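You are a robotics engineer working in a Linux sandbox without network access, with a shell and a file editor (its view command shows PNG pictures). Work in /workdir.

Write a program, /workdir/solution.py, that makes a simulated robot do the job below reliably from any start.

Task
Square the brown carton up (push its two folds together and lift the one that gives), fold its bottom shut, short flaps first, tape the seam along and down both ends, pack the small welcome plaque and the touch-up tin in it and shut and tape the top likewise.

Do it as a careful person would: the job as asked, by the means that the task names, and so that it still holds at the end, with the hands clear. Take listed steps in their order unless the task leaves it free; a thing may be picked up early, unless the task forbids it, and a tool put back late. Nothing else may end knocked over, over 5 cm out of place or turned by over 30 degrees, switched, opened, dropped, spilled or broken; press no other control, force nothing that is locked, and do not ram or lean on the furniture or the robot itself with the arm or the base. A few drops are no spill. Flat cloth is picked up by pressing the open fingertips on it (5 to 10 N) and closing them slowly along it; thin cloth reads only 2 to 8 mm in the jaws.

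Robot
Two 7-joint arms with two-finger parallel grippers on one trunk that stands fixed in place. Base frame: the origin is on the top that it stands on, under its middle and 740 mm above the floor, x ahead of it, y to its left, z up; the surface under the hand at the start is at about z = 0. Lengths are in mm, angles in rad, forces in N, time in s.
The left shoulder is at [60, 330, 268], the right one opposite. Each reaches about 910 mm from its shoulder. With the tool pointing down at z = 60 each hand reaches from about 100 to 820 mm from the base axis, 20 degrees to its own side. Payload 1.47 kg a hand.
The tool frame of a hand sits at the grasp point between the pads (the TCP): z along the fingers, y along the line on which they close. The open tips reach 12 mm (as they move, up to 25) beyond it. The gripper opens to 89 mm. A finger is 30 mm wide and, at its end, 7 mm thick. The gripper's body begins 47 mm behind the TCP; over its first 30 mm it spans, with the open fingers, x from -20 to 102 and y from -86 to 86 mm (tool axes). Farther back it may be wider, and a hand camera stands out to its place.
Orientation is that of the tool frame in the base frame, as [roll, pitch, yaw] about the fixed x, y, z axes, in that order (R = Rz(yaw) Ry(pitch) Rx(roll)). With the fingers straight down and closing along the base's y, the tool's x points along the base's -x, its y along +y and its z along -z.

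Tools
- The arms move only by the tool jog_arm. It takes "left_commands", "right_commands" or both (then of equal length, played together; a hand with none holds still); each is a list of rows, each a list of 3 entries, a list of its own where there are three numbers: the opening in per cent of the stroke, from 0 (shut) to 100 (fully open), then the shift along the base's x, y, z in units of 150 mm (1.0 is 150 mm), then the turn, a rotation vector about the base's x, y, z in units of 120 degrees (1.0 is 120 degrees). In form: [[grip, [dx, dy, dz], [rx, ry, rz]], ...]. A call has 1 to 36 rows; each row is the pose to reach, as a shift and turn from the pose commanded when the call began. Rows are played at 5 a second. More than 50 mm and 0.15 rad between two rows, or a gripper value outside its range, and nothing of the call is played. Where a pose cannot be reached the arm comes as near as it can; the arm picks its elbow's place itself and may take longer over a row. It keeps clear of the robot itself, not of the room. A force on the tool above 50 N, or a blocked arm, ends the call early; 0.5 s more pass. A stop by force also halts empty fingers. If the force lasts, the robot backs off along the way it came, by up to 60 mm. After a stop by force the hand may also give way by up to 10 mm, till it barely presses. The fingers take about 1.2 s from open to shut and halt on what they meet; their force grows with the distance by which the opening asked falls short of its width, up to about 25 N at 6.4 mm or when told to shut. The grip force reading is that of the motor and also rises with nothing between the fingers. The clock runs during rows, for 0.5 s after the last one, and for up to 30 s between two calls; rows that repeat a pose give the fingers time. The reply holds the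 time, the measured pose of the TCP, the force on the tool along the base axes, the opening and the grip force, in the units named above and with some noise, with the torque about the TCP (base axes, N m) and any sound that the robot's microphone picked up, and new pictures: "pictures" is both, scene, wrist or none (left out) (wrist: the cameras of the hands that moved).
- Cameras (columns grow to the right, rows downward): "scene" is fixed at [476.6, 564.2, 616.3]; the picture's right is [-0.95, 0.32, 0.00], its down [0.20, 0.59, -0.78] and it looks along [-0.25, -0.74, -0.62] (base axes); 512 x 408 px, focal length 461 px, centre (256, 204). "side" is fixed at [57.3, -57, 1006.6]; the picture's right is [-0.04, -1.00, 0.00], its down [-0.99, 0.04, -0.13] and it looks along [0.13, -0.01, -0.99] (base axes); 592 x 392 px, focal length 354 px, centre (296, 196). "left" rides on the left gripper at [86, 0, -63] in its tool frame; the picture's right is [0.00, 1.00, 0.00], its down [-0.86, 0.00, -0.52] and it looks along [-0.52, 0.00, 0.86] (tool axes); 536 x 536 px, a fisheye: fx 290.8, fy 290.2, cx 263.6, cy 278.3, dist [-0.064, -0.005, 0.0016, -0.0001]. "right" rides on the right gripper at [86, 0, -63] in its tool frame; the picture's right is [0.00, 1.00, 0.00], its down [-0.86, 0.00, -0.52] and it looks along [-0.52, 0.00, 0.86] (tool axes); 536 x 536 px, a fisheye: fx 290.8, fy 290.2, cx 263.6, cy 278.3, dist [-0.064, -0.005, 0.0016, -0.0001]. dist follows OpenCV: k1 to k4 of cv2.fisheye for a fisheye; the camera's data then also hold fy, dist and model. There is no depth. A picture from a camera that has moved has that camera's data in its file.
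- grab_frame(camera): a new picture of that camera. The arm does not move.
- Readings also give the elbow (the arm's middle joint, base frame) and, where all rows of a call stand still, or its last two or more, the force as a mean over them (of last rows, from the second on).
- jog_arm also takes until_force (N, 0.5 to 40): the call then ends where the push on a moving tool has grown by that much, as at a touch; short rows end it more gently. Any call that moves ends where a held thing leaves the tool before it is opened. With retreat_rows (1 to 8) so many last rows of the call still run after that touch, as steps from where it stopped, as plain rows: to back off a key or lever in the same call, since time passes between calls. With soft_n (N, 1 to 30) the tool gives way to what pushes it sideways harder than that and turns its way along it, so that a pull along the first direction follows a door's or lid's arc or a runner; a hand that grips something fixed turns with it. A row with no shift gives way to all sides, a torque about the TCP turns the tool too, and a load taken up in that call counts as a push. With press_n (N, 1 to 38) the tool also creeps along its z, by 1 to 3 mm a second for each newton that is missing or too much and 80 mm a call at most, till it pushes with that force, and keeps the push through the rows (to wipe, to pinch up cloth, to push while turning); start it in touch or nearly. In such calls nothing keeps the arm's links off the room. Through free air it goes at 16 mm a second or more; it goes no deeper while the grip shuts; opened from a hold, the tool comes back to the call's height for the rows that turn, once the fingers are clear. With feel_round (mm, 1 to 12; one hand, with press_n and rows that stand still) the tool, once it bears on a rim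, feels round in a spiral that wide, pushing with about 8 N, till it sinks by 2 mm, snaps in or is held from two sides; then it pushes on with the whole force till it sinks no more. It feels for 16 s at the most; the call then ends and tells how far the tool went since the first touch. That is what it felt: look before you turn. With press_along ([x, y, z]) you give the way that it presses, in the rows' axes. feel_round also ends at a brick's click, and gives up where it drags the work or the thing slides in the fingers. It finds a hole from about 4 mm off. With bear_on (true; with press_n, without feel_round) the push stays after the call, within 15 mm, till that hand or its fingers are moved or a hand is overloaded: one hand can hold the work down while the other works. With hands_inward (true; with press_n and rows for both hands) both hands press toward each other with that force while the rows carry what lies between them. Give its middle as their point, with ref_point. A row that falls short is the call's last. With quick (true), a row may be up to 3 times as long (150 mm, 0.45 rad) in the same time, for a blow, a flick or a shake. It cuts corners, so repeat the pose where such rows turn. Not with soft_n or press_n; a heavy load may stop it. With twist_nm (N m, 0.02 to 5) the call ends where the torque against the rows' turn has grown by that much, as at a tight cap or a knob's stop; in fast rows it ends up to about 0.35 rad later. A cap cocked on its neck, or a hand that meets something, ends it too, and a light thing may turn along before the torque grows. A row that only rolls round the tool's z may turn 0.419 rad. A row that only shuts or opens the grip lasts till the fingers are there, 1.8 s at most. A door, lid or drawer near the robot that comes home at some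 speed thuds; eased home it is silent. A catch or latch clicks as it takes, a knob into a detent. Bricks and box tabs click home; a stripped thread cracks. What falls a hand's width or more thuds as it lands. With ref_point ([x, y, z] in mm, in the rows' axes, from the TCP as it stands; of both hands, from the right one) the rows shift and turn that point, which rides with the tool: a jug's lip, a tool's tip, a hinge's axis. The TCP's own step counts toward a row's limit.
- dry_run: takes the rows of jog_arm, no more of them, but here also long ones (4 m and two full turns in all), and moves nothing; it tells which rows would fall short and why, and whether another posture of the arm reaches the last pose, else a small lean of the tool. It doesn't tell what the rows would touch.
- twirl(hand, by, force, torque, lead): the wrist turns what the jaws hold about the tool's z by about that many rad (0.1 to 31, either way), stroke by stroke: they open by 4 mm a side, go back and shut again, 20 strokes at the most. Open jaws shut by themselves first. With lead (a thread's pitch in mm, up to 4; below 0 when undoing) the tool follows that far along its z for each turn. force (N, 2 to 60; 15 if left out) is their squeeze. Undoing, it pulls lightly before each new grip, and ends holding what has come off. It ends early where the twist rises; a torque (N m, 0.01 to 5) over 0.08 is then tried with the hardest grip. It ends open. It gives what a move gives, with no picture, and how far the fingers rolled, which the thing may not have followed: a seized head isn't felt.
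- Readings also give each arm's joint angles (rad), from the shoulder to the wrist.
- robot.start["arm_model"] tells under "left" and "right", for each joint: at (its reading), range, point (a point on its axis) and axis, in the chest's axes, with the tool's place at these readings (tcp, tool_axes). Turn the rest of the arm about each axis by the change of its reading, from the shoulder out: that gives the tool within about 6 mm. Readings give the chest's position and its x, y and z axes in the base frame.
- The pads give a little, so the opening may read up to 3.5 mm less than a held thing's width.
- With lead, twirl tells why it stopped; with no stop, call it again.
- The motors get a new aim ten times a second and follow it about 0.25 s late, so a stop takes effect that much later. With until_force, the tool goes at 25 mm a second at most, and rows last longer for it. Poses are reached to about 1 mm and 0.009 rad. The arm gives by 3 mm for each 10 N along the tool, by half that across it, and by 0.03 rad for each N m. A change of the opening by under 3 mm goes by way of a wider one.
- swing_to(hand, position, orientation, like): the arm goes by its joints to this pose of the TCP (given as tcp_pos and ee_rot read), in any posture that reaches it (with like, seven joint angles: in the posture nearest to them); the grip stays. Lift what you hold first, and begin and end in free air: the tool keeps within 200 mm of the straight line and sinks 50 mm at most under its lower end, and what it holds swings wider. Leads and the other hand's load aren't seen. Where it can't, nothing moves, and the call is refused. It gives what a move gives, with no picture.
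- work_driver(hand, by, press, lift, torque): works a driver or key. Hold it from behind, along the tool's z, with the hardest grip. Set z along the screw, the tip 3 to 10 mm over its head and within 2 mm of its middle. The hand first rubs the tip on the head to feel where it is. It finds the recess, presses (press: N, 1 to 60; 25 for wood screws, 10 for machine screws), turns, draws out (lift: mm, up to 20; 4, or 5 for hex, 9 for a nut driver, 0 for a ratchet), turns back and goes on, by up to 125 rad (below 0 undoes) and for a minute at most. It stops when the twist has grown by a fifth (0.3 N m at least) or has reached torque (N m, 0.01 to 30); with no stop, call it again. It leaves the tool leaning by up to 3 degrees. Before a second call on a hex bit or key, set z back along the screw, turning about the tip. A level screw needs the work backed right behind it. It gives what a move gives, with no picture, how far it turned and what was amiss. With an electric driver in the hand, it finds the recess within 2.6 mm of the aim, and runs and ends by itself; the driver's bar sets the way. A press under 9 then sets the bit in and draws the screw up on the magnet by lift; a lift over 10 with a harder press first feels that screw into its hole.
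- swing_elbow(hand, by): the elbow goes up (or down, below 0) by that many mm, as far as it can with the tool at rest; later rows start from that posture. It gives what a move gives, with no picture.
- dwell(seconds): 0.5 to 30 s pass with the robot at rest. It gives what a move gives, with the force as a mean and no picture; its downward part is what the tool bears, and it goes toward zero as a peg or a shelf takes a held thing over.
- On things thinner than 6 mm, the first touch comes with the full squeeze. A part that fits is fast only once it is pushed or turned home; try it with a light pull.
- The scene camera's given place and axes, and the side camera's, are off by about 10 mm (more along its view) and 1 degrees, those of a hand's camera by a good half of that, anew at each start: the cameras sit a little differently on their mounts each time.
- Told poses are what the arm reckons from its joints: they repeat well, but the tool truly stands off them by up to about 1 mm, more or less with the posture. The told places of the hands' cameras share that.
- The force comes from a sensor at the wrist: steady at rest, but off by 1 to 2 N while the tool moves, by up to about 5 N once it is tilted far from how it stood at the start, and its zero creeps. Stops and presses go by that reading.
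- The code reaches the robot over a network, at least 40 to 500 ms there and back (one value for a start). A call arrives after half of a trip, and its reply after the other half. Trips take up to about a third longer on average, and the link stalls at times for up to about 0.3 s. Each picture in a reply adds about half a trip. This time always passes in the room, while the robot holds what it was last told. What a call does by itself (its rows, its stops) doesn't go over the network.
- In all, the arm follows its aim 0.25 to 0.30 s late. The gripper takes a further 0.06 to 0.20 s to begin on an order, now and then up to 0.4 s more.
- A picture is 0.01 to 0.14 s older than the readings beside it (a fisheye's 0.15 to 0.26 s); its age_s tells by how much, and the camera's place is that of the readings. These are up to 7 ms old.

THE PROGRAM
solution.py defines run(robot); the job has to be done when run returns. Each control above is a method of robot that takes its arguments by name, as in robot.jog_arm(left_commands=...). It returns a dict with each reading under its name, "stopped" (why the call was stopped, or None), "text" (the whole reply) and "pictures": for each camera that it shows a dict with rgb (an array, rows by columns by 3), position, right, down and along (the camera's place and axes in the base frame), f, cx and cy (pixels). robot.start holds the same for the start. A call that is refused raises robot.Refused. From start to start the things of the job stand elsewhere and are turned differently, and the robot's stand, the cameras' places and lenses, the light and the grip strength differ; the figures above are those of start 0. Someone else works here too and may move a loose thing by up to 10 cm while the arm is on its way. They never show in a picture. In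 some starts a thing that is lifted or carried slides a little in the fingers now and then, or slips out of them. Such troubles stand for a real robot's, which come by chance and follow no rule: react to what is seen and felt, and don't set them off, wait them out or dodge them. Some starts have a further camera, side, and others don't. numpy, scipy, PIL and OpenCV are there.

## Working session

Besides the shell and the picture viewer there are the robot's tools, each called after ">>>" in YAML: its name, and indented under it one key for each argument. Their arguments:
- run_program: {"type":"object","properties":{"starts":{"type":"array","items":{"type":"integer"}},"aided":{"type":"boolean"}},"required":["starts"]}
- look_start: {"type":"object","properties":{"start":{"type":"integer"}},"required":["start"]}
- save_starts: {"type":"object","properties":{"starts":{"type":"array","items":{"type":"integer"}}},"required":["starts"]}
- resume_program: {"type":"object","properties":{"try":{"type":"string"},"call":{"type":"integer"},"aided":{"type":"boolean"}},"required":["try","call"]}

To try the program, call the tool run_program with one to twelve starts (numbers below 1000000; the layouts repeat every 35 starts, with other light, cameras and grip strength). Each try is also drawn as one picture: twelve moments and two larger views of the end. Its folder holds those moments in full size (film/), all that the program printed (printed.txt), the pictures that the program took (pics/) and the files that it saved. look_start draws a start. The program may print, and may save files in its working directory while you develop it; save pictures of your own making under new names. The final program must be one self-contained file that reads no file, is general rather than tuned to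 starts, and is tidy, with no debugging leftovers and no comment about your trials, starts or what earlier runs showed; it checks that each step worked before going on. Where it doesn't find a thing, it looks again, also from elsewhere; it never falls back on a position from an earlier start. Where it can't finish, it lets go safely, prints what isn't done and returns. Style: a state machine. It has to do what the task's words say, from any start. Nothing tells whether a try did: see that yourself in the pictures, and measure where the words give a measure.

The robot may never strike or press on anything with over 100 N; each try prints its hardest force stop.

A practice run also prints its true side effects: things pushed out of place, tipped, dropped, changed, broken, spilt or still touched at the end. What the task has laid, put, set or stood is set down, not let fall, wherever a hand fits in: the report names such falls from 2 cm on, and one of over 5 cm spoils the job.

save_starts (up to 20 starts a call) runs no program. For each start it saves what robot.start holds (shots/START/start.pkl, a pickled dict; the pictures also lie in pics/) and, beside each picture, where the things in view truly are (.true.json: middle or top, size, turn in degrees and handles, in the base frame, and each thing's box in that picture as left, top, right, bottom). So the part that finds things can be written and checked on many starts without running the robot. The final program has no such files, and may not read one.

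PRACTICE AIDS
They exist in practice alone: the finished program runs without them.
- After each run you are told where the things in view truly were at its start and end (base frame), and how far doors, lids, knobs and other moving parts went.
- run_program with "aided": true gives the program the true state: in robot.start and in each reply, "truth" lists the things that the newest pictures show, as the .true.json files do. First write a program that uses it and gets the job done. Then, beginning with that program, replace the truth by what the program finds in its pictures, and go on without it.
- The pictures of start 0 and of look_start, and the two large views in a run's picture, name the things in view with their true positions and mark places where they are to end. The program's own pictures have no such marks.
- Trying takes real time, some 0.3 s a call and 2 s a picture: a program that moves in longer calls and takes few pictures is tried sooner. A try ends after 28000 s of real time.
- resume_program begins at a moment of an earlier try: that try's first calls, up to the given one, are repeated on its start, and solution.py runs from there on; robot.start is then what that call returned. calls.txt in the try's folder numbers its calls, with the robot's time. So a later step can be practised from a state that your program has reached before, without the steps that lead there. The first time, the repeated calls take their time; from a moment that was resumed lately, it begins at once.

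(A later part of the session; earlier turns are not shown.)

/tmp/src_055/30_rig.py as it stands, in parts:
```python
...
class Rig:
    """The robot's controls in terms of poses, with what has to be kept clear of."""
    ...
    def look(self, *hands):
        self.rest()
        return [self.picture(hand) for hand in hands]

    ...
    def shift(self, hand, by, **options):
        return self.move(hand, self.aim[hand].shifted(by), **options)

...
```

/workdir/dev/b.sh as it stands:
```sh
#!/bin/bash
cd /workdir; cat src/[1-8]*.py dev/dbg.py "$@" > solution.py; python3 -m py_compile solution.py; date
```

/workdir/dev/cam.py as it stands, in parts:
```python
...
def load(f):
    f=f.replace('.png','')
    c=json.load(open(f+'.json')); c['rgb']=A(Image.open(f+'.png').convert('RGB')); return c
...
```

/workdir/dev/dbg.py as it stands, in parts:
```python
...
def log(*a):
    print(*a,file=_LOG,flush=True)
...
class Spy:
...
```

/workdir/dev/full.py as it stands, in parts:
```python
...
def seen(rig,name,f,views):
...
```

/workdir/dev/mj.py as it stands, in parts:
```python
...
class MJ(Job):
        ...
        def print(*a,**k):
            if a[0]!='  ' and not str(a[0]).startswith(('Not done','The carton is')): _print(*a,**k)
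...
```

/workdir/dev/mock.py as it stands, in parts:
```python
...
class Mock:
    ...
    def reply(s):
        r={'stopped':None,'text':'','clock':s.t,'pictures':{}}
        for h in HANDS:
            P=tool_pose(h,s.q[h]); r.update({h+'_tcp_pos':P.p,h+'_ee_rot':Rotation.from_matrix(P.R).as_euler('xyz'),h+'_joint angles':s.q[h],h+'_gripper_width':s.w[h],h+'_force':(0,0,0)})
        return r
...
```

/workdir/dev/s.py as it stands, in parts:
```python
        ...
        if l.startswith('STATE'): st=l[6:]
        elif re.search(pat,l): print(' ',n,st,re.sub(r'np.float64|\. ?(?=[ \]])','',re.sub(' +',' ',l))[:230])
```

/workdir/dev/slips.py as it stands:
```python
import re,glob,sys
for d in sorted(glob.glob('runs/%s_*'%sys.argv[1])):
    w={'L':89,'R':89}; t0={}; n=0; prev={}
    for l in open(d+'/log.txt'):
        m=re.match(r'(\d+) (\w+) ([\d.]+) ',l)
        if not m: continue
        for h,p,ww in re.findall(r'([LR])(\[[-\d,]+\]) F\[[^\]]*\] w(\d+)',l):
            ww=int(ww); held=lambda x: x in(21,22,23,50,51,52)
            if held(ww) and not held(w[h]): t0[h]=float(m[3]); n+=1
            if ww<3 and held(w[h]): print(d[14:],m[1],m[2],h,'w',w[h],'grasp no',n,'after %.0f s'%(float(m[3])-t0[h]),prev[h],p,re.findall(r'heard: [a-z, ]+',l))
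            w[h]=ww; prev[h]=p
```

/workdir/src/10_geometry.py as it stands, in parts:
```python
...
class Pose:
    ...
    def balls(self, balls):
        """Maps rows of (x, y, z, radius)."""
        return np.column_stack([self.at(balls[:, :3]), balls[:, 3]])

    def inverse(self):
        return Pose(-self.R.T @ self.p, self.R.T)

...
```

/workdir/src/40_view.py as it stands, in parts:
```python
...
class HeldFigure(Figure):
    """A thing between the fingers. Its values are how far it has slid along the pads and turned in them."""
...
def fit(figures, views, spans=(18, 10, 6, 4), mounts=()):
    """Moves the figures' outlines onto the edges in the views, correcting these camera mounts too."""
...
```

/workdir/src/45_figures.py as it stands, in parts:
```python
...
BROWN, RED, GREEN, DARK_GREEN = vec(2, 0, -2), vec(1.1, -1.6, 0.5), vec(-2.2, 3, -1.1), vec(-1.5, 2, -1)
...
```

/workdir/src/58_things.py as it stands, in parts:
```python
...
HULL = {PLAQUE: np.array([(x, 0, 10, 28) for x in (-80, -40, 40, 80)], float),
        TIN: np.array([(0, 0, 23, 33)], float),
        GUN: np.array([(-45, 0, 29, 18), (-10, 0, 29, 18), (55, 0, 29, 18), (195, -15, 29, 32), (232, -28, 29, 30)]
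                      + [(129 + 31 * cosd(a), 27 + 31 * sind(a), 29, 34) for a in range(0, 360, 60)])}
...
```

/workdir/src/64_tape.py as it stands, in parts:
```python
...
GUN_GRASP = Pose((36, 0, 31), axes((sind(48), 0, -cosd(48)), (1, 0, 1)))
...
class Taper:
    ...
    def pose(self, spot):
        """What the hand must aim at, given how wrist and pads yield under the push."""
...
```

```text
truly, at the start (base frame, mm): brown carton middle [192.0, -77.0, 2.0], turned -106.0 degrees; small welcome plaque middle [308.0, 171.0, 10.0], turned -125.0 degrees; brown carton inside top [149.0, -64.0, 89.0], turned -106.0 degrees; touch-up tin middle [22.0, 124.0, 23.0], turned 66.0 degrees; carton leaflet middle [484.0, -251.0, 133.0], turned -84.0 degrees; brown carton left top flap middle [288.0, -68.0, 9.0], turned to 0.0 degrees (shut 90.0, open 0.0); brown carton front top flap middle [282.0, -103.0, 2.0], turned to 0.0 degrees (shut 90.0, open 0.0); brown carton back top flap middle [234.0, -266.0, 12.0], turned to 0.0 degrees (shut 90.0, open 0.0); brown carton left wall middle [202.0, -43.0, 9.0], turned to 2.0 degrees (shut 90.0, open 0.0); brown carton back wall middle [144.0, -240.0, 12.0], turned to 178.0 degrees (shut 90.0, open 0.0); brown carton left bottom flap middle [116.0, -18.0, 9.0], turned to 0.0 degrees (shut 90.0, open 0.0); brown carton front bottom flap middle [102.0, -50.0, 2.0], turned to 0.0 degrees (shut 90.0, open 0.0)
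truly, at the end (base frame, mm): brown carton middle [293.0, -40.0, 52.0], turned -92.0 degrees; small welcome plaque middle [151.0, -25.0, 17.0], turned 86.0 degrees; brown carton inside top [206.0, -37.0, 8.0], turned -92.0 degrees; touch-up tin middle [210.0, -46.0, 27.0], turned 109.0 degrees; brown carton right top flap middle [203.0, -115.0, 99.0], turned to 89.9 degrees (shut 90.0, open 0.0); brown carton front top flap middle [250.0, -38.0, 103.0], turned to 89.8 degrees (shut 90.0, open 0.0); brown carton left top flap middle [209.0, 42.0, 99.0], turned to 89.9 degrees (shut 90.0, open 0.0); brown carton back top flap middle [163.0, -35.0, 103.0], turned to 90.2 degrees (shut 90.0, open 0.0); brown carton right wall middle [201.0, -158.0, 52.0], turned to 90.1 degrees (shut 90.0, open 0.0); brown carton left wall middle [211.0, 85.0, 52.0], turned to 90.1 degrees (shut 90.0, open 0.0); brown carton back wall middle [119.0, -33.0, 52.0], turned to 89.9 degrees (shut 90.0, open 0.0); carton leaflet middle [484.0, -251.0, 133.0], turned -84.0 degrees; brown carton left bottom flap middle [209.0, 42.0, 5.0], turned to 89.8 degrees (shut 90.0, open 0.0); brown carton front bottom flap middle [250.0, -38.0, 2.0], turned to 90.0 degrees (shut 90.0, open 0.0); brown carton back bottom flap middle [163.0, -35.0, 2.0], turned to 90.0 degrees (shut 90.0, open 0.0)
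truly, parts that move: brown carton left top flap turns from 90 (shut) to 0 (open) degrees: 0 at the start, -0.1 to 135.4 on the way, 89.9 at the end; brown carton front top flap turns from 90 (shut) to 0 (open) degrees: 0 at the start, 0 to 90.3 on the way, 89.8 at the end; brown carton back top flap turns from 90 (shut) to 0 (open) degrees: 0 at the start, 0 to 90.3 on the way, 90.2 at the end; brown carton left wall turns from 90 (shut) to 0 (open) degrees: 2 at the start, 2 to 109 on the way, 90.1 at the end; brown carton back wall turns from 90 (shut) to 0 (open) degrees: 178 at the start, 71 to 178 on the way, 89.9 at the end; brown carton left bottom flap turns from 90 (shut) to 0 (open) degrees: 0 at the start, 0 to 148.2 on the way, 89.8 at the end; brown carton front bottom flap turns from 90 (shut) to 0 (open) degrees: 0 at the start, -1.5 to 90.3 on the way, 90 at the end; brown carton back bottom flap turns from 90 (shut) to 0 (open) degrees: 0 at the start, -1.9 to 90.3 on the way, 90 at the end
The carton is packed and taped.

start 1089: the program ran to its end; ended at 1036 s after 505 calls; force stops 0; side effects: none; picture: runs/065_start1089/film.png
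truly, at the start (base frame, mm): brown carton middle [148.0, -129.0, 2.0], turned -85.0 degrees; small welcome plaque middle [300.0, 136.0, 10.0], turned 106.0 degrees; brown carton inside top [104.0, -132.0, 89.0], turned -85.0 degrees; touch-up tin middle [120.0, 129.0, 23.0], turned -26.0 degrees; carton leaflet middle [511.0, -161.0, 133.0], turned -83.0 degrees; brown carton back top flap middle [255.0, -291.0, 12.0], turned to 0.0 degrees (shut 90.0, open 0.0); brown carton left top flap middle [235.0, -87.0, 9.0], turned to 0.0 degrees (shut 90.0, open 0.0); brown carton back wall middle [162.0, -298.0, 12.0], turned to 178.0 degrees (shut 90.0, open 0.0); brown carton front top flap middle [242.0, -121.0, 2.0], turned to 0.0 degrees (shut 90.0, open 0.0); brown carton left wall middle [145.0, -94.0, 9.0], turned to 2.0 degrees (shut 90.0, open 0.0); brown carton back bottom flap middle [68.0, -306.0, 12.0], turned to 0.0 degrees (shut 90.0, open 0.0); red tape gun middle [182.0, -569.0, 29.0], turned 0.0 degrees
truly, at the end (base frame, mm): brown carton middle [291.0, -40.0, 52.0], turned -92.0 degrees; small welcome plaque middle [149.0, -25.0, 17.0], turned 88.0 degrees; brown carton inside top [204.0, -37.0, 8.0], turned -92.0 degrees; touch-up tin middle [208.0, -47.0, 27.0], turned 17.0 degrees; brown carton right top flap middle [201.0, -115.0, 99.0], turned to 89.9 degrees (shut 90.0, open 0.0); brown carton front top flap middle [248.0, -39.0, 103.0], turned to 89.9 degrees (shut 90.0, open 0.0); brown carton left top flap middle [207.0, 42.0, 99.0], turned to 89.9 degrees (shut 90.0, open 0.0); brown carton back top flap middle [160.0, -35.0, 103.0], turned to 90.2 degrees (shut 90.0, open 0.0); brown carton right wall middle [199.0, -159.0,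 52.0], turned to 90.0 degrees (shut 90.0, open 0.0); brown carton left wall middle [209.0, 85.0, 52.0], turned to 90.0 degrees (shut 90.0, open 0.0); brown carton back wall middle [117.0, -33.0, 52.0], turned to 90.0 degrees (shut 90.0, open 0.0); carton leaflet middle [511.0, -161.0, 133.0], turned -83.0 degrees; brown carton left bottom flap middle [207.0, 42.0, 5.0], turned to 89.8 degrees (shut 90.0, open 0.0); brown carton front bottom flap middle [248.0, -39.0, 2.0], turned to 90.0 degrees (shut 90.0, open 0.0); brown carton back bottom flap middle [160.0, -35.0, 2.0], turned to 90.0 degrees (shut 90.0, open 0.0)
truly, parts that move: brown carton back top flap turns from 90 (shut) to 0 (open) degrees: 0 at the start, 0 to 90.3 on the way, 90.2 at the end; brown carton left top flap turns from 90 (shut) to 0 (open) degrees: 0 at the start, 0 to 134.8 on the way, 89.9 at the end; brown carton back wall turns from 90 (shut) to 0 (open) degrees: 178 at the start, 71 to 178 on the way, 90 at the end; brown carton front top flap turns from 90 (shut) to 0 (open) degrees: 0 at the start, -0.5 to 90.3 on the way, 89.9 at the end; brown carton left wall turns from 90 (shut) to 0 (open) degrees: 2 at the start, 2 to 109 on the way, 90 at the end; brown carton back bottom flap turns from 90 (shut) to 0 (open) degrees: 0 at the start, -1.7 to 90.3 on the way, 90 at the end; brown carton left bottom flap turns from 90 (shut) to 0 (open) degrees: 0 at the start, 0 to 146.8 on the way, 89.8 at the end; brown carton front bottom flap turns from 90 (shut) to 0 (open) degrees: 0 at the start, -1.5 to 90.3 on the way, 90 at the end
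pack_plaque (top): the plaque has slipped out of the hand
pack_plaque (top): the plaque has slipped out of the hand
The carton is packed and taped.

start 1090: the program ran to its end; ended at 1119 s after 500 calls; force stops 0; side effects: none; picture: runs/065_start1090/film.png
truly, at the start (base frame, mm): brown carton middle [148.0, -137.0, 2.0], turned -90.0 degrees; small welcome plaque middle [69.0, 184.0, 10.0], turned -168.0 degrees; brown carton inside top [103.0, -137.0, 89.0], turned -90.0 degrees; touch-up tin middle [134.0, 91.0, 23.0], turned 104.0 degrees; carton leaflet middle [488.0, -222.0, 133.0], turned -90.0 degrees; brown carton back top flap middle [242.0, -307.0, 12.0], turned to 0.0 degrees (shut 90.0, open 0.0); brown carton left top flap middle [238.0, -102.0, 9.0], turned to 0.0 degrees (shut 90.0, open 0.0); brown carton front top flap middle [242.0, -137.0, 2.0], turned to 0.0 degrees (shut 90.0, open 0.0); red tape gun middle [168.0, -582.0, 29.0], turned 0.0 degrees; brown carton back wall middle [148.0, -307.0, 12.0], turned to 178.0 degrees (shut 90.0, open 0.0); brown carton left wall middle [148.0, -102.0, 9.0], turned to 2.0 degrees (shut 90.0, open 0.0); brown carton back bottom flap middle [54.0, -307.0, 12.0], turned to 0.0 degrees (shut 90.0, open 0.0)
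truly, at the end (base frame, mm): brown carton middle [292.0, -40.0, 52.0], turned -92.0 degrees; small welcome plaque middle [151.0, -26.0, 17.0], turned -93.0 degrees; brown carton inside top [206.0, -36.0, 8.0], turned -92.0 degrees; touch-up tin middle [210.0, -46.0, 27.0], turned 101.0 degrees; brown carton right top flap middle [203.0, -115.0, 99.0], turned to 89.9 degrees (shut 90.0, open 0.0); brown carton front top flap middle [249.0, -38.0, 103.0], turned to 89.9 degrees (shut 90.0, open 0.0); brown carton left top flap middle [208.0, 42.0, 99.0], turned to 89.9 degrees (shut 90.0, open 0.0); brown carton back top flap middle [162.0, -35.0, 103.0], turned to 90.2 degrees (shut 90.0, open 0.0); brown carton right wall middle [201.0, -158.0, 52.0], turned to 90.0 degrees (shut 90.0, open 0.0); brown carton left wall middle [210.0, 85.0, 52.0], turned to 90.0 degrees (shut 90.0, open 0.0); carton leaflet middle [488.0, -222.0, 133.0], turned -90.0 degrees; brown carton back wall middle [119.0, -33.0, 52.0], turned to 90.0 degrees (shut 90.0, open 0.0); brown carton left bottom flap middle [208.0, 42.0, 5.0], turned to 89.8 degrees (shut 90.0, open 0.0); brown carton front bottom flap middle [249.0, -38.0, 2.0], turned to 90.0 degrees (shut 90.0, open 0.0); brown carton back bottom flap middle [162.0, -35.0, 2.0], turned to 90.0 degrees (shut 90.0, open 0.0)
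truly, parts that move: brown carton back top flap turns from 90 (shut) to 0 (open) degrees: 0 at the start, 0 to 90.3 on the way, 90.2 at the end; brown carton left top flap turns from 90 (shut) to 0 (open) degrees: 0 at the start, 0 to 136.3 on the way, 89.9 at the end; brown carton front top flap turns from 90 (shut) to 0 (open) degrees: 0 at the start, -0.2 to 90.3 on the way, 89.9 at the end; brown carton back wall turns from 90 (shut) to 0 (open) degrees: 178 at the start, 71 to 178 on the way, 90 at the end; brown carton left wall turns from 90 (shut) to 0 (open) degrees: 2 at the start, 2 to 109 on the way, 90 at the end; brown carton back bottom flap turns from 90 (shut) to 0 (open) degrees: 0 at the start, -2.1 to 90.3 on the way, 90 at the end; brown carton left bottom flap turns from 90 (shut) to 0 (open) degrees: 0 at the start, 0 to 142.8 on the way, 89.8 at the end; brown carton front bottom flap turns from 90 (shut) to 0 (open) degrees: 0 at the start, -1.5 to 90.3 on the way, 90 at the end
return_gun (top): the tape gun has slipped out of the hand
The carton is packed and taped.

start 1091: the program ran to its end; ended at 993 s after 494 calls; force stops 0; side effects: none; picture: runs/065_start1091/film.png
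truly, at the start (base frame, mm): brown carton middle [184.0, -103.0, 2.0], turned -84.0 degrees; small welcome plaque middle [230.0, 139.0, 10.0], turned 41.0 degrees; brown carton inside top [139.0, -108.0, 89.0], turned -84.0 degrees; touch-up tin middle [23.0, 181.0, 23.0], turned -127.0 degrees; carton leaflet middle [535.0, -193.0, 133.0], turned -83.0 degrees; brown carton back top flap middle [296.0, -262.0, 12.0], turned to 0.0 degrees (shut 90.0, open 0.0); brown carton front top flap middle [277.0, -93.0, 2.0], turned to 0.0 degrees (shut 90.0, open 0.0); brown carton left top flap middle [269.0, -58.0, 9.0], turned to 0.0 degrees (shut 90.0, open 0.0); brown carton back wall middle [203.0, -272.0, 12.0], turned to 178.0 degrees (shut 90.0, open 0.0); brown carton left wall middle [180.0, -68.0, 9.0], turned to 2.0 degrees (shut 90.0, open 0.0); brown carton back bottom flap middle [110.0, -283.0, 12.0], turned to 0.0 degrees (shut 90.0, open 0.0); brown carton front bottom flap middle [91.0, -114.0, 2.0], turned to 0.0 degrees (shut 90.0, open 0.0); brown carton left bottom flap middle [91.0, -79.0, 9.0], turned to 0.0 degrees (shut 90.0, open 0.0)
truly, at the end (base frame, mm): brown carton middle [292.0, -40.0, 52.0], turned -92.0 degrees; small welcome plaque middle [151.0, -27.0, 17.0], turned -92.0 degrees; brown carton inside top [205.0, -37.0, 8.0], turned -92.0 degrees; touch-up tin middle [209.0, -47.0, 27.0], turned -128.0 degrees; brown carton right top flap middle [202.0, -115.0, 99.0], turned to 89.8 degrees (shut 90.0, open 0.0); brown carton front top flap middle [249.0, -38.0, 103.0], turned to 89.9 degrees (shut 90.0, open 0.0); brown carton left top flap middle [208.0, 42.0, 99.0], turned to 89.8 degrees (shut 90.0, open 0.0); brown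 carton back top flap middle [162.0, -35.0, 103.0], turned to 90.1 degrees (shut 90.0, open 0.0); brown carton right wall middle [201.0, -158.0, 52.0], turned to 90.0 degrees (shut 90.0, open 0.0); brown carton left wall middle [210.0, 85.0, 52.0], turned to 90.0 degrees (shut 90.0, open 0.0); brown carton back wall middle [119.0, -33.0, 52.0], turned to 90.0 degrees (shut 90.0, open 0.0); brown carton left bottom flap middle [208.0, 42.0, 5.0], turned to 89.8 degrees (shut 90.0, open 0.0); brown carton front bottom flap middle [249.0, -38.0, 2.0], turned to 90.0 degrees (shut 90.0, open 0.0); carton leaflet middle [535.0, -193.0, 133.0], turned -83.0 degrees; brown carton back bottom flap middle [162.0, -35.0, 2.0], turned to 90.0 degrees (shut 90.0, open 0.0)
truly, parts that move: brown carton back top flap turns from 90 (shut) to 0 (open) degrees: 0 at the start, 0 to 90.3 on the way, 90.1 at the end; brown carton front top flap turns from 90 (shut) to 0 (open) degrees: 0 at the start, -0.2 to 90.3 on the way, 89.9 at the end; brown carton left top flap turns from 90 (shut) to 0 (open) degrees: 0 at the start, 0 to 135.9 on the way, 89.8 at the end; brown carton back wall turns from 90 (shut) to 0 (open) degrees: 178 at the start, 70.8 to 178 on the way, 90 at the end; brown carton left wall turns from 90 (shut) to 0 (open) degrees: 2 at the start, 2 to 109.2 on the way, 90 at the end; brown carton back bottom flap turns from 90 (shut) to 0 (open) degrees: 0 at the start, -2.3 to 90.3 on the way, 90 at the end; brown carton front bottom flap turns from 90 (shut) to 0 (open) degrees: 0 at the start, -1.5 to 90.3 on the way, 90 at the end; brown carton left bottom flap turns from 90 (shut) to 0 (open) degrees: 0 at the start, 0 to 144.1 on the way, 89.8 at the end
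return_gun (top): the tape gun has slipped out of the hand
The carton is packed and taped.

start 1092: the program ran to its end; ended at 918 s after 462 calls; force stops 0; side effects: none; picture: runs/065_start1092/film.png
truly, at the start (base frame, mm): brown carton middle [168.0, -89.0, 2.0], turned -112.0 degrees; small welcome plaque middle [321.0, 210.0, 10.0], turned -112.0 degrees; brown carton inside top [127.0, -72.0, 89.0], turned -112.0 degrees; touch-up tin middle [190.0, 157.0, 23.0], turned -67.0 degrees; carton leaflet middle [562.0, -68.0, 133.0], turned -92.0 degrees; brown carton left top flap middle [265.0, -91.0, 9.0], turned to 0.0 degrees (shut 90.0, open 0.0); brown carton front top flap middle [255.0, -125.0, 2.0], turned to 0.0 degrees (shut 90.0, open 0.0); brown carton left wall middle [181.0, -57.0, 9.0], turned to 2.0 degrees (shut 90.0, open 0.0); brown carton back top flap middle [190.0, -282.0, 12.0], turned to 0.0 degrees (shut 90.0, open 0.0); brown carton left bottom flap middle [98.0, -23.0, 9.0], turned to 0.0 degrees (shut 90.0, open 0.0); brown carton back wall middle [104.0, -246.0, 12.0], turned to 178.0 degrees (shut 90.0, open 0.0); brown carton front bottom flap middle [81.0, -54.0, 2.0], turned to 0.0 degrees (shut 90.0, open 0.0)
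truly, at the end (base frame, mm): brown carton middle [292.0, -42.0, 52.0], turned -92.0 degrees; small welcome plaque middle [152.0, -27.0, 17.0], turned -95.0 degrees; brown carton inside top [205.0, -39.0, 8.0], turned -92.0 degrees; touch-up tin middle [211.0, -48.0, 27.0], turned -68.0 degrees; brown carton right top flap middle [203.0, -118.0, 99.0], turned to 90.0 degrees (shut 90.0, open 0.0); brown carton front top flap middle [249.0, -41.0, 103.0], turned to 89.9 degrees (shut 90.0, open 0.0); brown carton left top flap middle [208.0, 39.0, 99.0], turned to 90.0 degrees (shut 90.0, open 0.0); brown carton back top flap middle [162.0, -38.0, 103.0], turned to 90.3 degrees (shut 90.0, open 0.0); brown carton right wall middle [201.0, -161.0, 52.0], turned to 90.0 degrees (shut 90.0, open 0.0); brown carton left wall middle [209.0, 83.0, 52.0], turned to 90.0 degrees (shut 90.0, open 0.0); brown carton back wall middle [118.0, -36.0, 52.0], turned to 90.0 degrees (shut 90.0, open 0.0); brown carton front bottom flap middle [249.0, -41.0, 2.0], turned to 90.0 degrees (shut 90.0, open 0.0); brown carton left bottom flap middle [208.0, 39.0, 5.0], turned to 89.8 degrees (shut 90.0, open 0.0); brown carton back bottom flap middle [162.0, -38.0, 2.0], turned to 90.0 degrees (shut 90.0, open 0.0); carton leaflet middle [562.0, -68.0, 133.0], turned -92.0 degrees
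truly, parts that move: brown carton left top flap turns from 90 (shut) to 0 (open) degrees: 0 at the start, -0.1 to 133.9 on the way, 90 at the end; brown carton front top flap turns from 90 (shut) to 0 (open) degrees: 0 at the start, -0.1 to 90.3 on the way, 89.9 at the end; brown carton left wall turns from 90 (shut) to 0 (open) degrees: 2 at the start, 2 to 108.8 on the way, 90 at the end; brown carton back top flap turns from 90 (shut) to 0 (open) degrees: 0 at the start, -0.2 to 90.3 on the way, 90.3 at the end; brown carton left bottom flap turns from 90 (shut) to 0 (open) degrees: 0 at the start, 0 to 139.2 on the way, 89.8 at the end; brown carton back wall turns from 90 (shut) to 0 (open) degrees: 178 at the start, 71.2 to 178 on the way, 90 at the end; brown carton front bottom flap turns from 90 (shut) to 0 (open) degrees: 0 at the start, -1.5 to 90.3 on the way, 90 at the end; brown carton back bottom flap turns from 90 (shut) to 0 (open) degrees: 0 at the start, -2 to 90.3 on the way, 90 at the end
The carton is packed and taped.

start 1093: the program ran to its end; ended at 983 s after 505 calls; force stops 0; side effects: none; picture: runs/065_start1093/film.png
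truly, at the start (base frame, mm): brown carton middle [191.0, -122.0, 2.0], turned -85.0 degrees; small welcome plaque middle [333.0, 85.0, 10.0], turned 171.0 degrees; brown carton inside top [147.0, -126.0, 89.0], turned -85.0 degrees; touch-up tin middle [143.0, 122.0, 23.0], turned 54.0 degrees; carton leaflet middle [526.0, -237.0, 133.0], turned -81.0 degrees; brown carton back top flap middle [299.0, -284.0, 12.0], turned to 0.0 degrees (shut 90.0, open 0.0); brown carton back wall middle [206.0, -292.0, 12.0], turned to 178.0 degrees (shut 90.0, open 0.0); brown carton front top flap middle [285.0, -114.0, 2.0], turned to 0.0 degrees (shut 90.0, open 0.0); brown carton left top flap middle [278.0, -80.0, 9.0], turned to 0.0 degrees (shut 90.0, open 0.0); red tape gun middle [120.0, -511.0, 29.0], turned 3.0 degrees; brown carton back bottom flap middle [112.0, -300.0, 12.0], turned to 0.0 degrees (shut 90.0, open 0.0); brown carton left wall middle [188.0, -87.0, 9.0], turned to 2.0 degrees (shut 90.0, open 0.0)
truly, at the end (base frame, mm): brown carton middle [291.0, -40.0, 52.0], turned -92.0 degrees; small welcome plaque middle [148.0, -30.0, 17.0], turned -94.0 degrees; brown carton inside top [204.0, -37.0, 8.0], turned -92.0 degrees; touch-up tin middle [208.0, -46.0, 27.0], turned 96.0 degrees; brown carton right top flap middle [201.0, -116.0, 99.0], turned to 89.9 degrees (shut 90.0, open 0.0); brown carton front top flap middle [248.0, -39.0, 103.0], turned to 89.9 degrees (shut 90.0, open 0.0); brown carton left top flap middle [207.0, 42.0, 99.0], turned to 89.9 degrees (shut 90.0, open 0.0); brown carton back top flap middle [161.0, -35.0, 103.0], turned to 90.1 degrees (shut 90.0, open 0.0); brown carton right wall middle [199.0, -159.0,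 52.0], turned to 89.8 degrees (shut 90.0, open 0.0); brown carton left wall middle [209.0, 85.0, 52.0], turned to 89.8 degrees (shut 90.0, open 0.0); brown carton back wall middle [117.0, -34.0, 52.0], turned to 90.2 degrees (shut 90.0, open 0.0); brown carton left bottom flap middle [207.0, 42.0, 5.0], turned to 89.8 degrees (shut 90.0, open 0.0); brown carton front bottom flap middle [248.0, -39.0, 2.0], turned to 90.0 degrees (shut 90.0, open 0.0); carton leaflet middle [526.0, -237.0, 133.0], turned -81.0 degrees; brown carton back bottom flap middle [161.0, -35.0, 2.0], turned to 90.0 degrees (shut 90.0, open 0.0)
truly, parts that move: brown carton back top flap turns from 90 (shut) to 0 (open) degrees: 0 at the start, -0.1 to 90.3 on the way, 90.1 at the end; brown carton back wall turns from 90 (shut) to 0 (open) degrees: 178 at the start, 71 to 178 on the way, 90.2 at the end; brown carton front top flap turns from 90 (shut) to 0 (open) degrees: 0 at the start, -0.3 to 90.3 on the way, 89.9 at the end; brown carton left top flap turns from 90 (shut) to 0 (open) degrees: 0 at the start, 0 to 136 on the way, 89.9 at the end; brown carton back bottom flap turns from 90 (shut) to 0 (open) degrees: 0 at the start, -2.2 to 90.3 on the way, 90 at the end; brown carton left wall turns from 90 (shut) to 0 (open) degrees: 2 at the start, 2 to 109 on the way, 89.8 at the end; brown carton front bottom flap turns from 90 (shut) to 0 (open) degrees: 0 at the start, -1.5 to 90.3 on the way, 90 at the end; brown carton left bottom flap turns from 90 (shut) to 0 (open) degrees: 0 at the start, 0 to 143.2 on the way, 89.8 at the end
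tack (bottom): the right arm was stopped on its way
The carton is packed and taped.

start 1094: the program ran to its end; ended at 938 s after 456 calls; force stops 0; side effects: none; picture: runs/065_start1094/film.png
truly, at the start (base frame, mm): brown carton middle [170.0, -155.0, 2.0], turned -99.0 degrees; small welcome plaque middle [230.0, 56.0, 10.0], turned -160.0 degrees; brown carton inside top [126.0, -148.0, 89.0], turned -99.0 degrees; touch-up tin middle [174.0, 184.0, 23.0], turned 30.0 degrees; carton leaflet middle [502.0, -168.0, 133.0], turned -82.0 degrees; brown carton back top flap middle [235.0, -338.0, 12.0], turned to 0.0 degrees (shut 90.0, open 0.0); brown carton front top flap middle [263.0, -171.0, 2.0], turned to 0.0 degrees (shut 90.0, open 0.0); brown carton left top flap middle [265.0, -135.0, 9.0], turned to 0.0 degrees (shut 90.0, open 0.0); brown carton back wall middle [142.0, -323.0, 12.0], turned to 178.0 degrees (shut 90.0, open 0.0); red tape gun middle [175.0, -527.0, 29.0], turned 12.0 degrees; brown carton left wall middle [176.0, -121.0, 9.0], turned to 2.0 degrees (shut 90.0, open 0.0); brown carton back bottom flap middle [50.0, -308.0, 12.0], turned to 0.0 degrees (shut 90.0, open 0.0)
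truly, at the end (base frame, mm): brown carton middle [292.0, -39.0, 52.0], turned -92.0 degrees; small welcome plaque middle [152.0, -26.0, 17.0], turned 87.0 degrees; brown carton inside top [205.0, -36.0, 8.0], turned -92.0 degrees; touch-up tin middle [210.0, -44.0, 27.0], turned 74.0 degrees; brown carton right top flap middle [203.0, -114.0, 99.0], turned to 90.0 degrees (shut 90.0, open 0.0); brown carton front top flap middle [249.0, -38.0, 103.0], turned to 90.1 degrees (shut 90.0, open 0.0); brown carton left top flap middle [207.0, 43.0, 99.0], turned to 90.0 degrees (shut 90.0, open 0.0); brown carton back top flap middle [161.0, -34.0, 103.0], turned to 90.3 degrees (shut 90.0, open 0.0); brown carton right wall middle [201.0, -158.0, 52.0], turned to 90.2 degrees (shut 90.0, open 0.0); brown carton left wall middle [209.0, 86.0, 52.0], turned to 90.2 degrees (shut 90.0, open 0.0); brown carton back wall middle [118.0, -33.0, 52.0], turned to 89.8 degrees (shut 90.0, open 0.0); carton leaflet middle [502.0, -168.0, 133.0], turned -82.0 degrees; brown carton left bottom flap middle [207.0, 43.0, 5.0], turned to 89.8 degrees (shut 90.0, open 0.0); brown carton front bottom flap middle [249.0, -38.0, 2.0], turned to 90.0 degrees (shut 90.0, open 0.0); brown carton back bottom flap middle [161.0, -34.0, 2.0], turned to 90.0 degrees (shut 90.0, open 0.0)
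truly, parts that move: brown carton back top flap turns from 90 (shut) to 0 (open) degrees: 0 at the start, 0 to 90.3 on the way, 90.3 at the end; brown carton front top flap turns from 90 (shut) to 0 (open) degrees: 0 at the start, -0.1 to 90.3 on the way, 90.1 at the end; brown carton left top flap turns from 90 (shut) to 0 (open) degrees: 0 at the start, -0.1 to 136.1 on the way, 90 at the end; brown carton back wall turns from 90 (shut) to 0 (open) degrees: 178 at the start, 70.7 to 178 on the way, 89.8 at the end; brown carton left wall turns from 90 (shut) to 0 (open) degrees: 2 at the start, 2 to 109.3 on the way, 90.2 at the end; brown carton back bottom flap turns from 90 (shut) to 0 (open) degrees: 0 at the start, -2.7 to 90.3 on the way, 90 at the end; brown carton left bottom flap turns from 90 (shut) to 0 (open) degrees: 0 at the start, 0 to 145.9 on the way, 89.8 at the end; brown carton front bottom flap turns from 90 (shut) to 0 (open) degrees: 0 at the start, -1.5 to 90.3 on the way, 90 at the end
The carton is packed and taped.

start 1095: the program ran to its end; ended at 908 s after 471 calls; force stops 0; side effects: none; picture: runs/065_start1095/film.png
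truly, at the start (base frame, mm): brown carton middle [176.0, -103.0, 2.0], turned -113.0 degrees; small welcome plaque middle [280.0, 236.0, 10.0], turned 83.0 degrees; brown carton inside top [135.0, -86.0, 89.0], turned -113.0 degrees; touch-up tin middle [133.0, 193.0, 23.0], turned -12.0 degrees; carton leaflet middle [498.0, -159.0, 133.0], turned -88.0 degrees; brown carton left top flap middle [272.0, -107.0, 9.0], turned to 0.0 degrees (shut 90.0, open 0.0); brown carton front top flap middle [262.0, -140.0, 2.0], turned to 0.0 degrees (shut 90.0, open 0.0); brown carton left wall middle [189.0, -71.0, 9.0], turned to 2.0 degrees (shut 90.0, open 0.0); brown carton back top flap middle [195.0, -297.0, 12.0], turned to 0.0 degrees (shut 90.0, open 0.0); brown carton left bottom flap middle [107.0, -35.0, 9.0], turned to 0.0 degrees (shut 90.0, open 0.0); brown carton back wall middle [108.0, -259.0, 12.0], turned to 178.0 degrees (shut 90.0, open 0.0); brown carton front bottom flap middle [89.0, -66.0, 2.0], turned to 0.0 degrees (shut 90.0, open 0.0)
truly, at the end (base frame, mm): brown carton middle [293.0, -41.0, 52.0], turned -92.0 degrees; small welcome plaque middle [152.0, -27.0, 17.0], turned 86.0 degrees; brown carton inside top [206.0, -38.0, 8.0], turned -92.0 degrees; touch-up tin middle [210.0, -48.0, 28.0], turned 76.0 degrees; brown carton right top flap middle [203.0, -116.0, 99.0], turned to 89.9 degrees (shut 90.0, open 0.0); brown carton front top flap middle [250.0, -39.0, 103.0], turned to 89.8 degrees (shut 90.0, open 0.0); brown carton left top flap middle [209.0, 41.0, 99.0], turned to 89.9 degrees (shut 90.0, open 0.0); brown carton back top flap middle [162.0, -36.0, 103.0], turned to 90.1 degrees (shut 90.0, open 0.0); brown carton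 right wall middle [201.0, -160.0, 52.0], turned to 89.9 degrees (shut 90.0, open 0.0); brown carton left wall middle [211.0, 84.0, 52.0], turned to 89.9 degrees (shut 90.0, open 0.0); brown carton back wall middle [119.0, -35.0, 52.0], turned to 90.1 degrees (shut 90.0, open 0.0); carton leaflet middle [498.0, -159.0, 133.0], turned -88.0 degrees; brown carton left bottom flap middle [209.0, 41.0, 5.0], turned to 89.8 degrees (shut 90.0, open 0.0); brown carton front bottom flap middle [250.0, -39.0, 2.0], turned to 90.0 degrees (shut 90.0, open 0.0); brown carton back bottom flap middle [162.0, -36.0, 2.0], turned to 90.0 degrees (shut 90.0, open 0.0)
truly, parts that move: brown carton left top flap turns from 90 (shut) to 0 (open) degrees: 0 at the start, -0.2 to 135.9 on the way, 89.9 at the end; brown carton front top flap turns from 90 (shut) to 0 (open) degrees: 0 at the start, -0.1 to 90.3 on the way, 89.8 at the end; brown carton left wall turns from 90 (shut) to 0 (open) degrees: 2 at the start, 2 to 108.9 on the way, 89.9 at the end; brown carton back top flap turns from 90 (shut) to 0 (open) degrees: 0 at the start, 0 to 90.3 on the way, 90.1 at the end; brown carton left bottom flap turns from 90 (shut) to 0 (open) degrees: 0 at the start, 0 to 144.4 on the way, 89.8 at the end; brown carton back wall turns from 90 (shut) to 0 (open) degrees: 178 at the start, 71.1 to 178 on the way, 90.1 at the end; brown carton front bottom flap turns from 90 (shut) to 0 (open) degrees: 0 at the start, -1.5 to 90.3 on the way, 90 at the end; brown carton back bottom flap turns from 90 (shut) to 0 (open) degrees: 0 at the start, -2 to 90.3 on the way, 90 at the end
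clear_bench (bottom): the fingers do not get round the tin
The carton is packed and taped.

start 1096: the program ran to its end; ended at 974 s after 461 calls; force stops 0; side effects: none; picture: runs/065_start1096/film.png
truly, at the start (base frame, mm): brown carton middle [182.0, -113.0, 2.0], turned -72.0 degrees; small welcome plaque middle [291.0, 103.0, 10.0], turned 20.0 degrees; brown carton inside top [140.0, -127.0, 89.0], turned -72.0 degrees; touch-up tin middle [125.0, 157.0, 23.0], turned 43.0 degrees; carton leaflet middle [544.0, -231.0, 133.0], turned -107.0 degrees; brown carton back top flap middle [324.0, -245.0, 12.0], turned to 0.0 degrees (shut 90.0, open 0.0); brown carton back wall middle [235.0, -275.0, 12.0], turned to 178.0 degrees (shut 90.0, open 0.0); brown carton left top flap middle [257.0, -52.0, 9.0], turned to 0.0 degrees (shut 90.0, open 0.0); brown carton front top flap middle [272.0, -84.0, 2.0], turned to 0.0 degrees (shut 90.0, open 0.0); brown carton back bottom flap middle [146.0, -304.0, 12.0], turned to 0.0 degrees (shut 90.0, open 0.0); brown carton left wall middle [172.0, -80.0, 9.0], turned to 2.0 degrees (shut 90.0, open 0.0); brown carton front bottom flap middle [93.0, -142.0, 2.0], turned to 0.0 degrees (shut 90.0, open 0.0)
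truly, at the end (base frame, mm): brown carton middle [293.0, -41.0, 52.0], turned -92.0 degrees; small welcome plaque middle [152.0, -31.0, 17.0], turned -93.0 degrees; brown carton inside top [206.0, -39.0, 8.0], turned -92.0 degrees; touch-up tin middle [210.0, -49.0, 27.0], turned 87.0 degrees; brown carton right top flap middle [203.0, -117.0, 99.0], turned to 89.8 degrees (shut 90.0, open 0.0); brown carton front top flap middle [249.0, -40.0, 103.0], turned to 89.9 degrees (shut 90.0, open 0.0); brown carton left top flap middle [208.0, 40.0, 99.0], turned to 89.8 degrees (shut 90.0, open 0.0); brown carton back top flap middle [162.0, -37.0, 103.0], turned to 90.1 degrees (shut 90.0, open 0.0); brown carton right wall middle [202.0, -160.0, 52.0], turned to 90.0 degrees (shut 90.0, open 0.0); brown carton left wall middle [209.0, 83.0, 52.0], turned to 90.0 degrees (shut 90.0, open 0.0); brown carton back wall middle [119.0, -36.0, 52.0], turned to 90.0 degrees (shut 90.0, open 0.0); brown carton left bottom flap middle [208.0, 40.0, 5.0], turned to 89.8 degrees (shut 90.0, open 0.0); brown carton front bottom flap middle [249.0, -40.0, 2.0], turned to 90.0 degrees (shut 90.0, open 0.0); brown carton back bottom flap middle [162.0, -37.0, 2.0], turned to 90.0 degrees (shut 90.0, open 0.0); carton leaflet middle [544.0, -231.0, 133.0], turned -107.0 degrees
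truly, parts that move: brown carton back top flap turns from 90 (shut) to 0 (open) degrees: 0 at the start, -0.1 to 90.3 on the way, 90.1 at the end; brown carton back wall turns from 90 (shut) to 0 (open) degrees: 178 at the start, 70.8 to 178 on the way, 90 at the end; brown carton left top flap turns from 90 (shut) to 0 (open) degrees: 0 at the start, 0 to 135.5 on the way, 89.8 at the end; brown carton front top flap turns from 90 (shut) to 0 (open) degrees: 0 at the start, 0 to 90.3 on the way, 89.9 at the end; brown carton back bottom flap turns from 90 (shut) to 0 (open) degrees: 0 at the start, -2.2 to 90.3 on the way, 90 at the end; brown carton left wall turns from 90 (shut) to 0 (open) degrees: 2 at the start, 2 to 109.2 on the way, 90 at the end; brown carton front bottom flap turns from 90 (shut) to 0 (open) degrees: 0 at the start, -1.5 to 90.3 on the way, 90 at the end; brown carton left bottom flap turns from 90 (shut) to 0 (open) degrees: 0 at the start, 0 to 143.6 on the way, 89.8 at the end
The carton is packed and taped.
```

```bash
cd /workdir && mkdir -p backup && cp solution.py backup/solution_065.py && cp -r src backup/src_065 && ls runs/065_start1085 runs/065_start1085/film | head -40 | tr '\n' ' '; ls runs/065_start1085/pics | tail -4; cat > dev/ends.py <<'E'
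import sys,glob,cv2,numpy as np
ims=[]
for d in sorted(glob.glob(f'/workdir/runs/{sys.argv[1]}_*')):
    L=sorted(glob.glob(d+'/pics/*_left.png'))[-1]; R=sorted(glob.glob(d+'/pics/*_right.png'))[-1]
    im=np.hstack([cv2.imread(L)[40:330,130:400],cv2.imread(R)[80:370,170:440]])
    im=cv2.resize((255*(im/255)**.75).astype(np.uint8),None,fx=.8,fy=.8); cv2.putText(im,d.split('start')[1],(4,18),0,.6,(0,255,255),2); ims.append(im)
while len(ims)%3: ims.append(ims[0]*0)
cv2.imwrite('/tmp/a.png',np.vstack([np.hstack(ims[k:k+3]) for k in range(0,len(ims),3)]))
E
python3 dev/ends.py 065
```

```text
runs/065_start1085: calls.txt film film.png pics printed.txt solution.py  runs/065_start1085/film: 00_0s.png 01_40s.png 02_76s.png 03_100s.png 04_145s.png 05_211s.png 06_297s.png 07_405s.png 08_559s.png 09_666s.png 10_783s.png 11_897s.png 520_left.json
520_left.png
521_right.json
521_right.png
```

View /tmp/a.png

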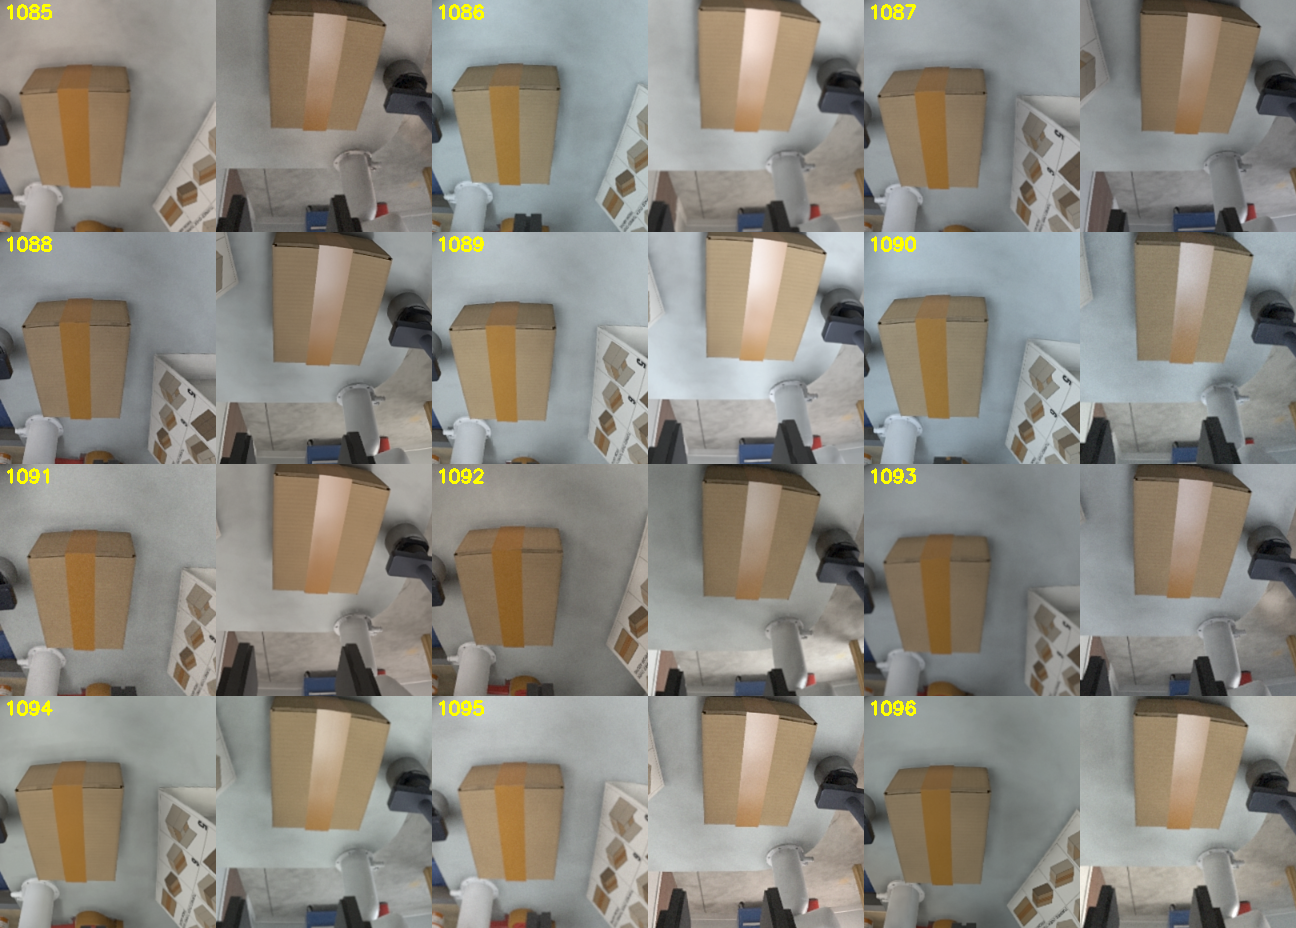

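```bash
cd /workdir && sed -n '1,3p' runs/065_start1090/calls.txt | cut -c1-250; for s in 1085 1087 1089 1090 1091 1093 1095; do echo == $s; grep -n -i 'left the tool\|thud\|blocked' runs/065_start$s/calls.txt | cut -c1-200 | head -5; done; tail -75 runs/065_start1090/calls.txt | cut -c1-110 | head -50
```

```text
1 1.0 s jog_arm
2 6.2 s swing_to
3 8.8 s swing_to
== 1085
== 1087
== 1089
== 1090
== 1091
== 1093
== 1095
426 946.5 s jog_arm
427 947.9 s jog_arm
428 950.2 s jog_arm
429 953.7 s swing_to
430 956.5 s swing_to
431 957.8 s dwell
432 958.2 s grab_frame
433 960.9 s jog_arm
434 964.3 s swing_to
435 967.0 s swing_to
436 971.6 s jog_arm
437 973.0 s jog_arm
438 974.3 s jog_arm
439 976.3 s swing_to
440 977.7 s dwell
441 978.1 s grab_frame
442 984.6 s jog_arm
443 986.2 s jog_arm
444 987.7 s jog_arm
445 989.0 s jog_arm
446 990.5 s jog_arm
447 995.0 s jog_arm
448 996.1 s jog_arm
449 999.2 s jog_arm
450 1003.1 s jog_arm
451 1006.7 s jog_arm
452 1010.8 s jog_arm
453 1012.1 s jog_arm
454 1014.0 s jog_arm
455 1016.5 s jog_arm
456 1019.6 s jog_arm
457 1022.3 s jog_arm
458 1025.1 s swing_to
459 1026.5 s swing_to
460 1027.5 s jog_arm
461 1031.6 s jog_arm
462 1033.3 s jog_arm
463 1039.3 s jog_arm
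464 1042.2 s swing_to
465 1046.5 s swing_to
466 1049.2 s swing_to
467 1051.8 s swing_to
468 1053.2 s dwell
469 1053.6 s grab_frame
470 1054.2 s grab_frame
471 1057.1 s swing_to
472 1059.7 s swing_to
473 1061.1 s dwell
474 1061.5 s grab_frame
475 1062.0 s grab_frame
```

View /workdir/runs/065_start1090/film.png

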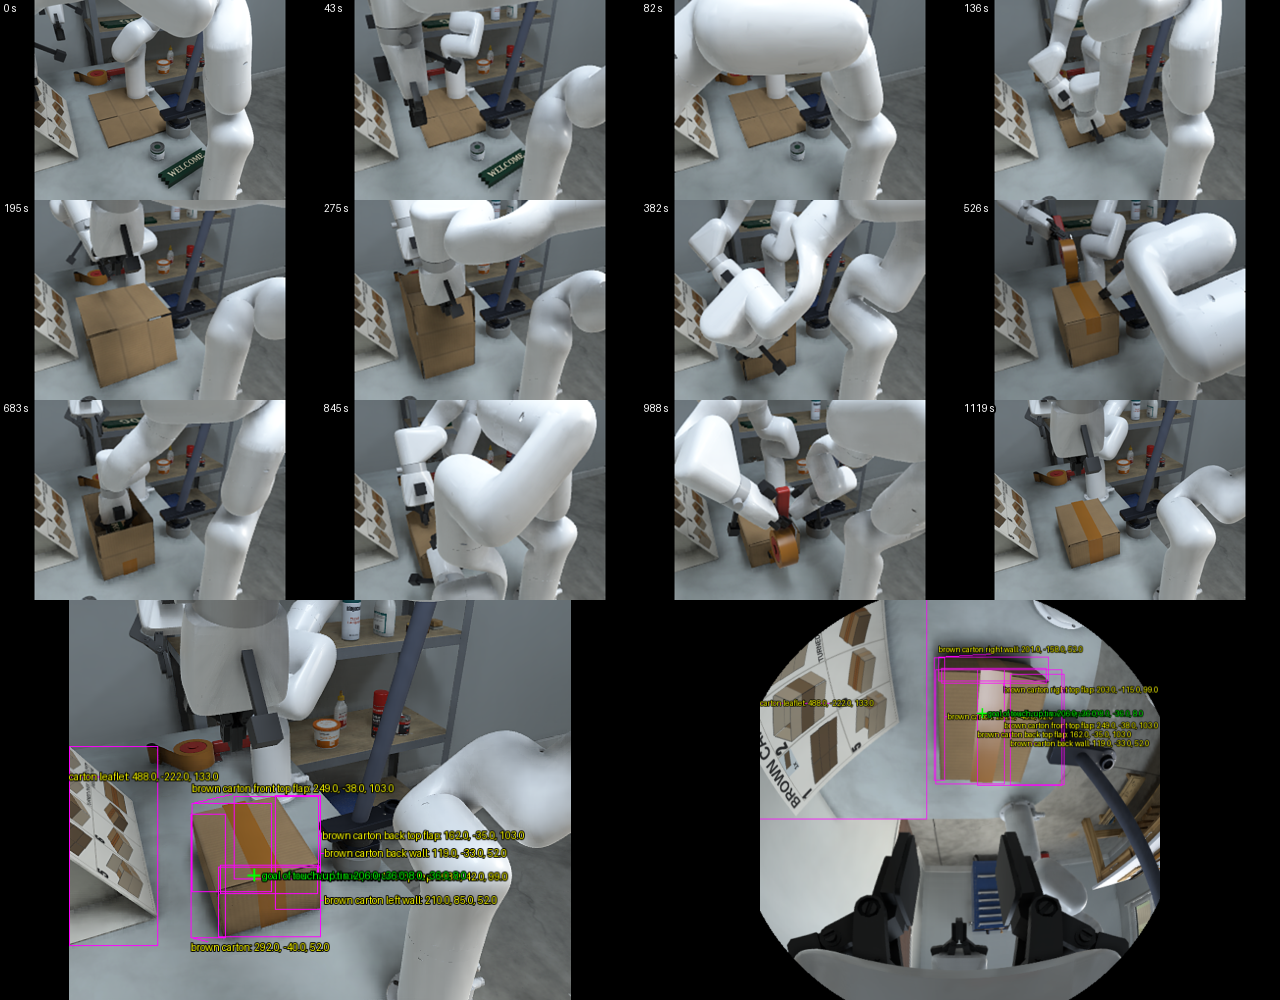

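```bash
cd /workdir && tail -62 runs/065_start1091/calls.txt | head -32 | awk '{printf "%s:%s:%s ", $1,$2,substr($4,1,1)}'; echo; python3 dev/slips.py '05[345]' 2>&1 | tail -14 | cut -c1-200; grep -h SLID runs/05[345]*/log.txt | awk '{print}' | sed 's/np.float64//g' | python3 -c "
import sys,re
v=[[float(x) for x in re.findall(r'-?\d+\.?\d*(?:e-?\d+)?',l)] for l in sys.stdin]
import numpy as np; v=np.array(v); print(len(v)); print(np.percentile(v[:,3],[50,75,90,95,100]).round(1),np.percentile(v[:,4],[50,75,90,95,100]).round(3))"
cat > /tmp/x.py <<'E'
def run(robot):
    rig=Rig(Spy(robot)); rig.grip[RIGHT]=0; rig.load[RIGHT]=GUN_GRASP.inverse().balls(HULL[GUN])
    v,=rig.look(RIGHT); v.balls=v.balls[:0]; h=HeldFigure(RED,hub_parts,GUN_GRASP); h.tool=rig.pose(RIGHT); fit([h],[v],(24,14,8,5,3,3,2)); seen(rig,'hub',h,[v])
    a=rig.aim[RIGHT]; log(a.p,a.R)
    rig.shift(RIGHT,-30*Z,step=20)
    rig.shift(RIGHT,-74*Z,step=4,until_force=4)
    log(rig.reply['text']); rig.look(RIGHT)
E
dev/b.sh dev/full.py /tmp/x.py
```

```text
433:861.6:g 434:867.8:j 435:869.1:j 436:870.5:j 437:871.6:j 438:872.9:j 439:877.2:j 440:878.1:j 441:881.1:j 442:882.0:j 443:885.8:j 444:889.1:j 445:893.0:j 446:894.0:j 447:895.7:j 448:898.0:j 449:900.9:j 450:903.4:j 451:906.1:s 452:907.3:s 453:908.5:j 454:909.6:j 455:912.0:j 456:913.6:j 457:916.2:j 458:917.7:j 459:923.6:j 460:926.5:s 461:930.2:s 462:932.9:s 463:935.4:s 464:936.6:d 
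1050 40 jog_a L w 51 grasp no 2 after 3 s [120,67,48] [120,67,148] []
1062 322 jog_a L w 51 grasp no 5 after 2 s [400,212,45] [401,212,144] []
1069 294 jog_a L w 52 grasp no 4 after 2 s [463,305,26] [462,306,126] []
1070 25 jog_a L w 52 grasp no 1 after 3 s [249,190,30] [249,191,130] []
1071 195 jog_a R w 22 grasp no 3 after 2 s [138,-529,38] [139,-529,132] []
1071 244 swing R w 22 grasp no 5 after 22 s [90,-531,302] [219,-399,474] []
1071 421 jog_a L w 51 grasp no 9 after 2 s [398,211,44] [397,211,144] []
1076 224 jog_a R w 22 grasp no 3 after 112 s [204,-235,377] [203,-300,333] ['heard: snap ']
1082 294 swing L w 52 grasp no 4 after 5 s [459,305,126] [352,289,288] ['heard: thud, thud ']
145
[1.8 3.2 5.7 6.9 9.8] [0.009 0.02  0.055 0.071 0.101]
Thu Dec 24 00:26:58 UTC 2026
```

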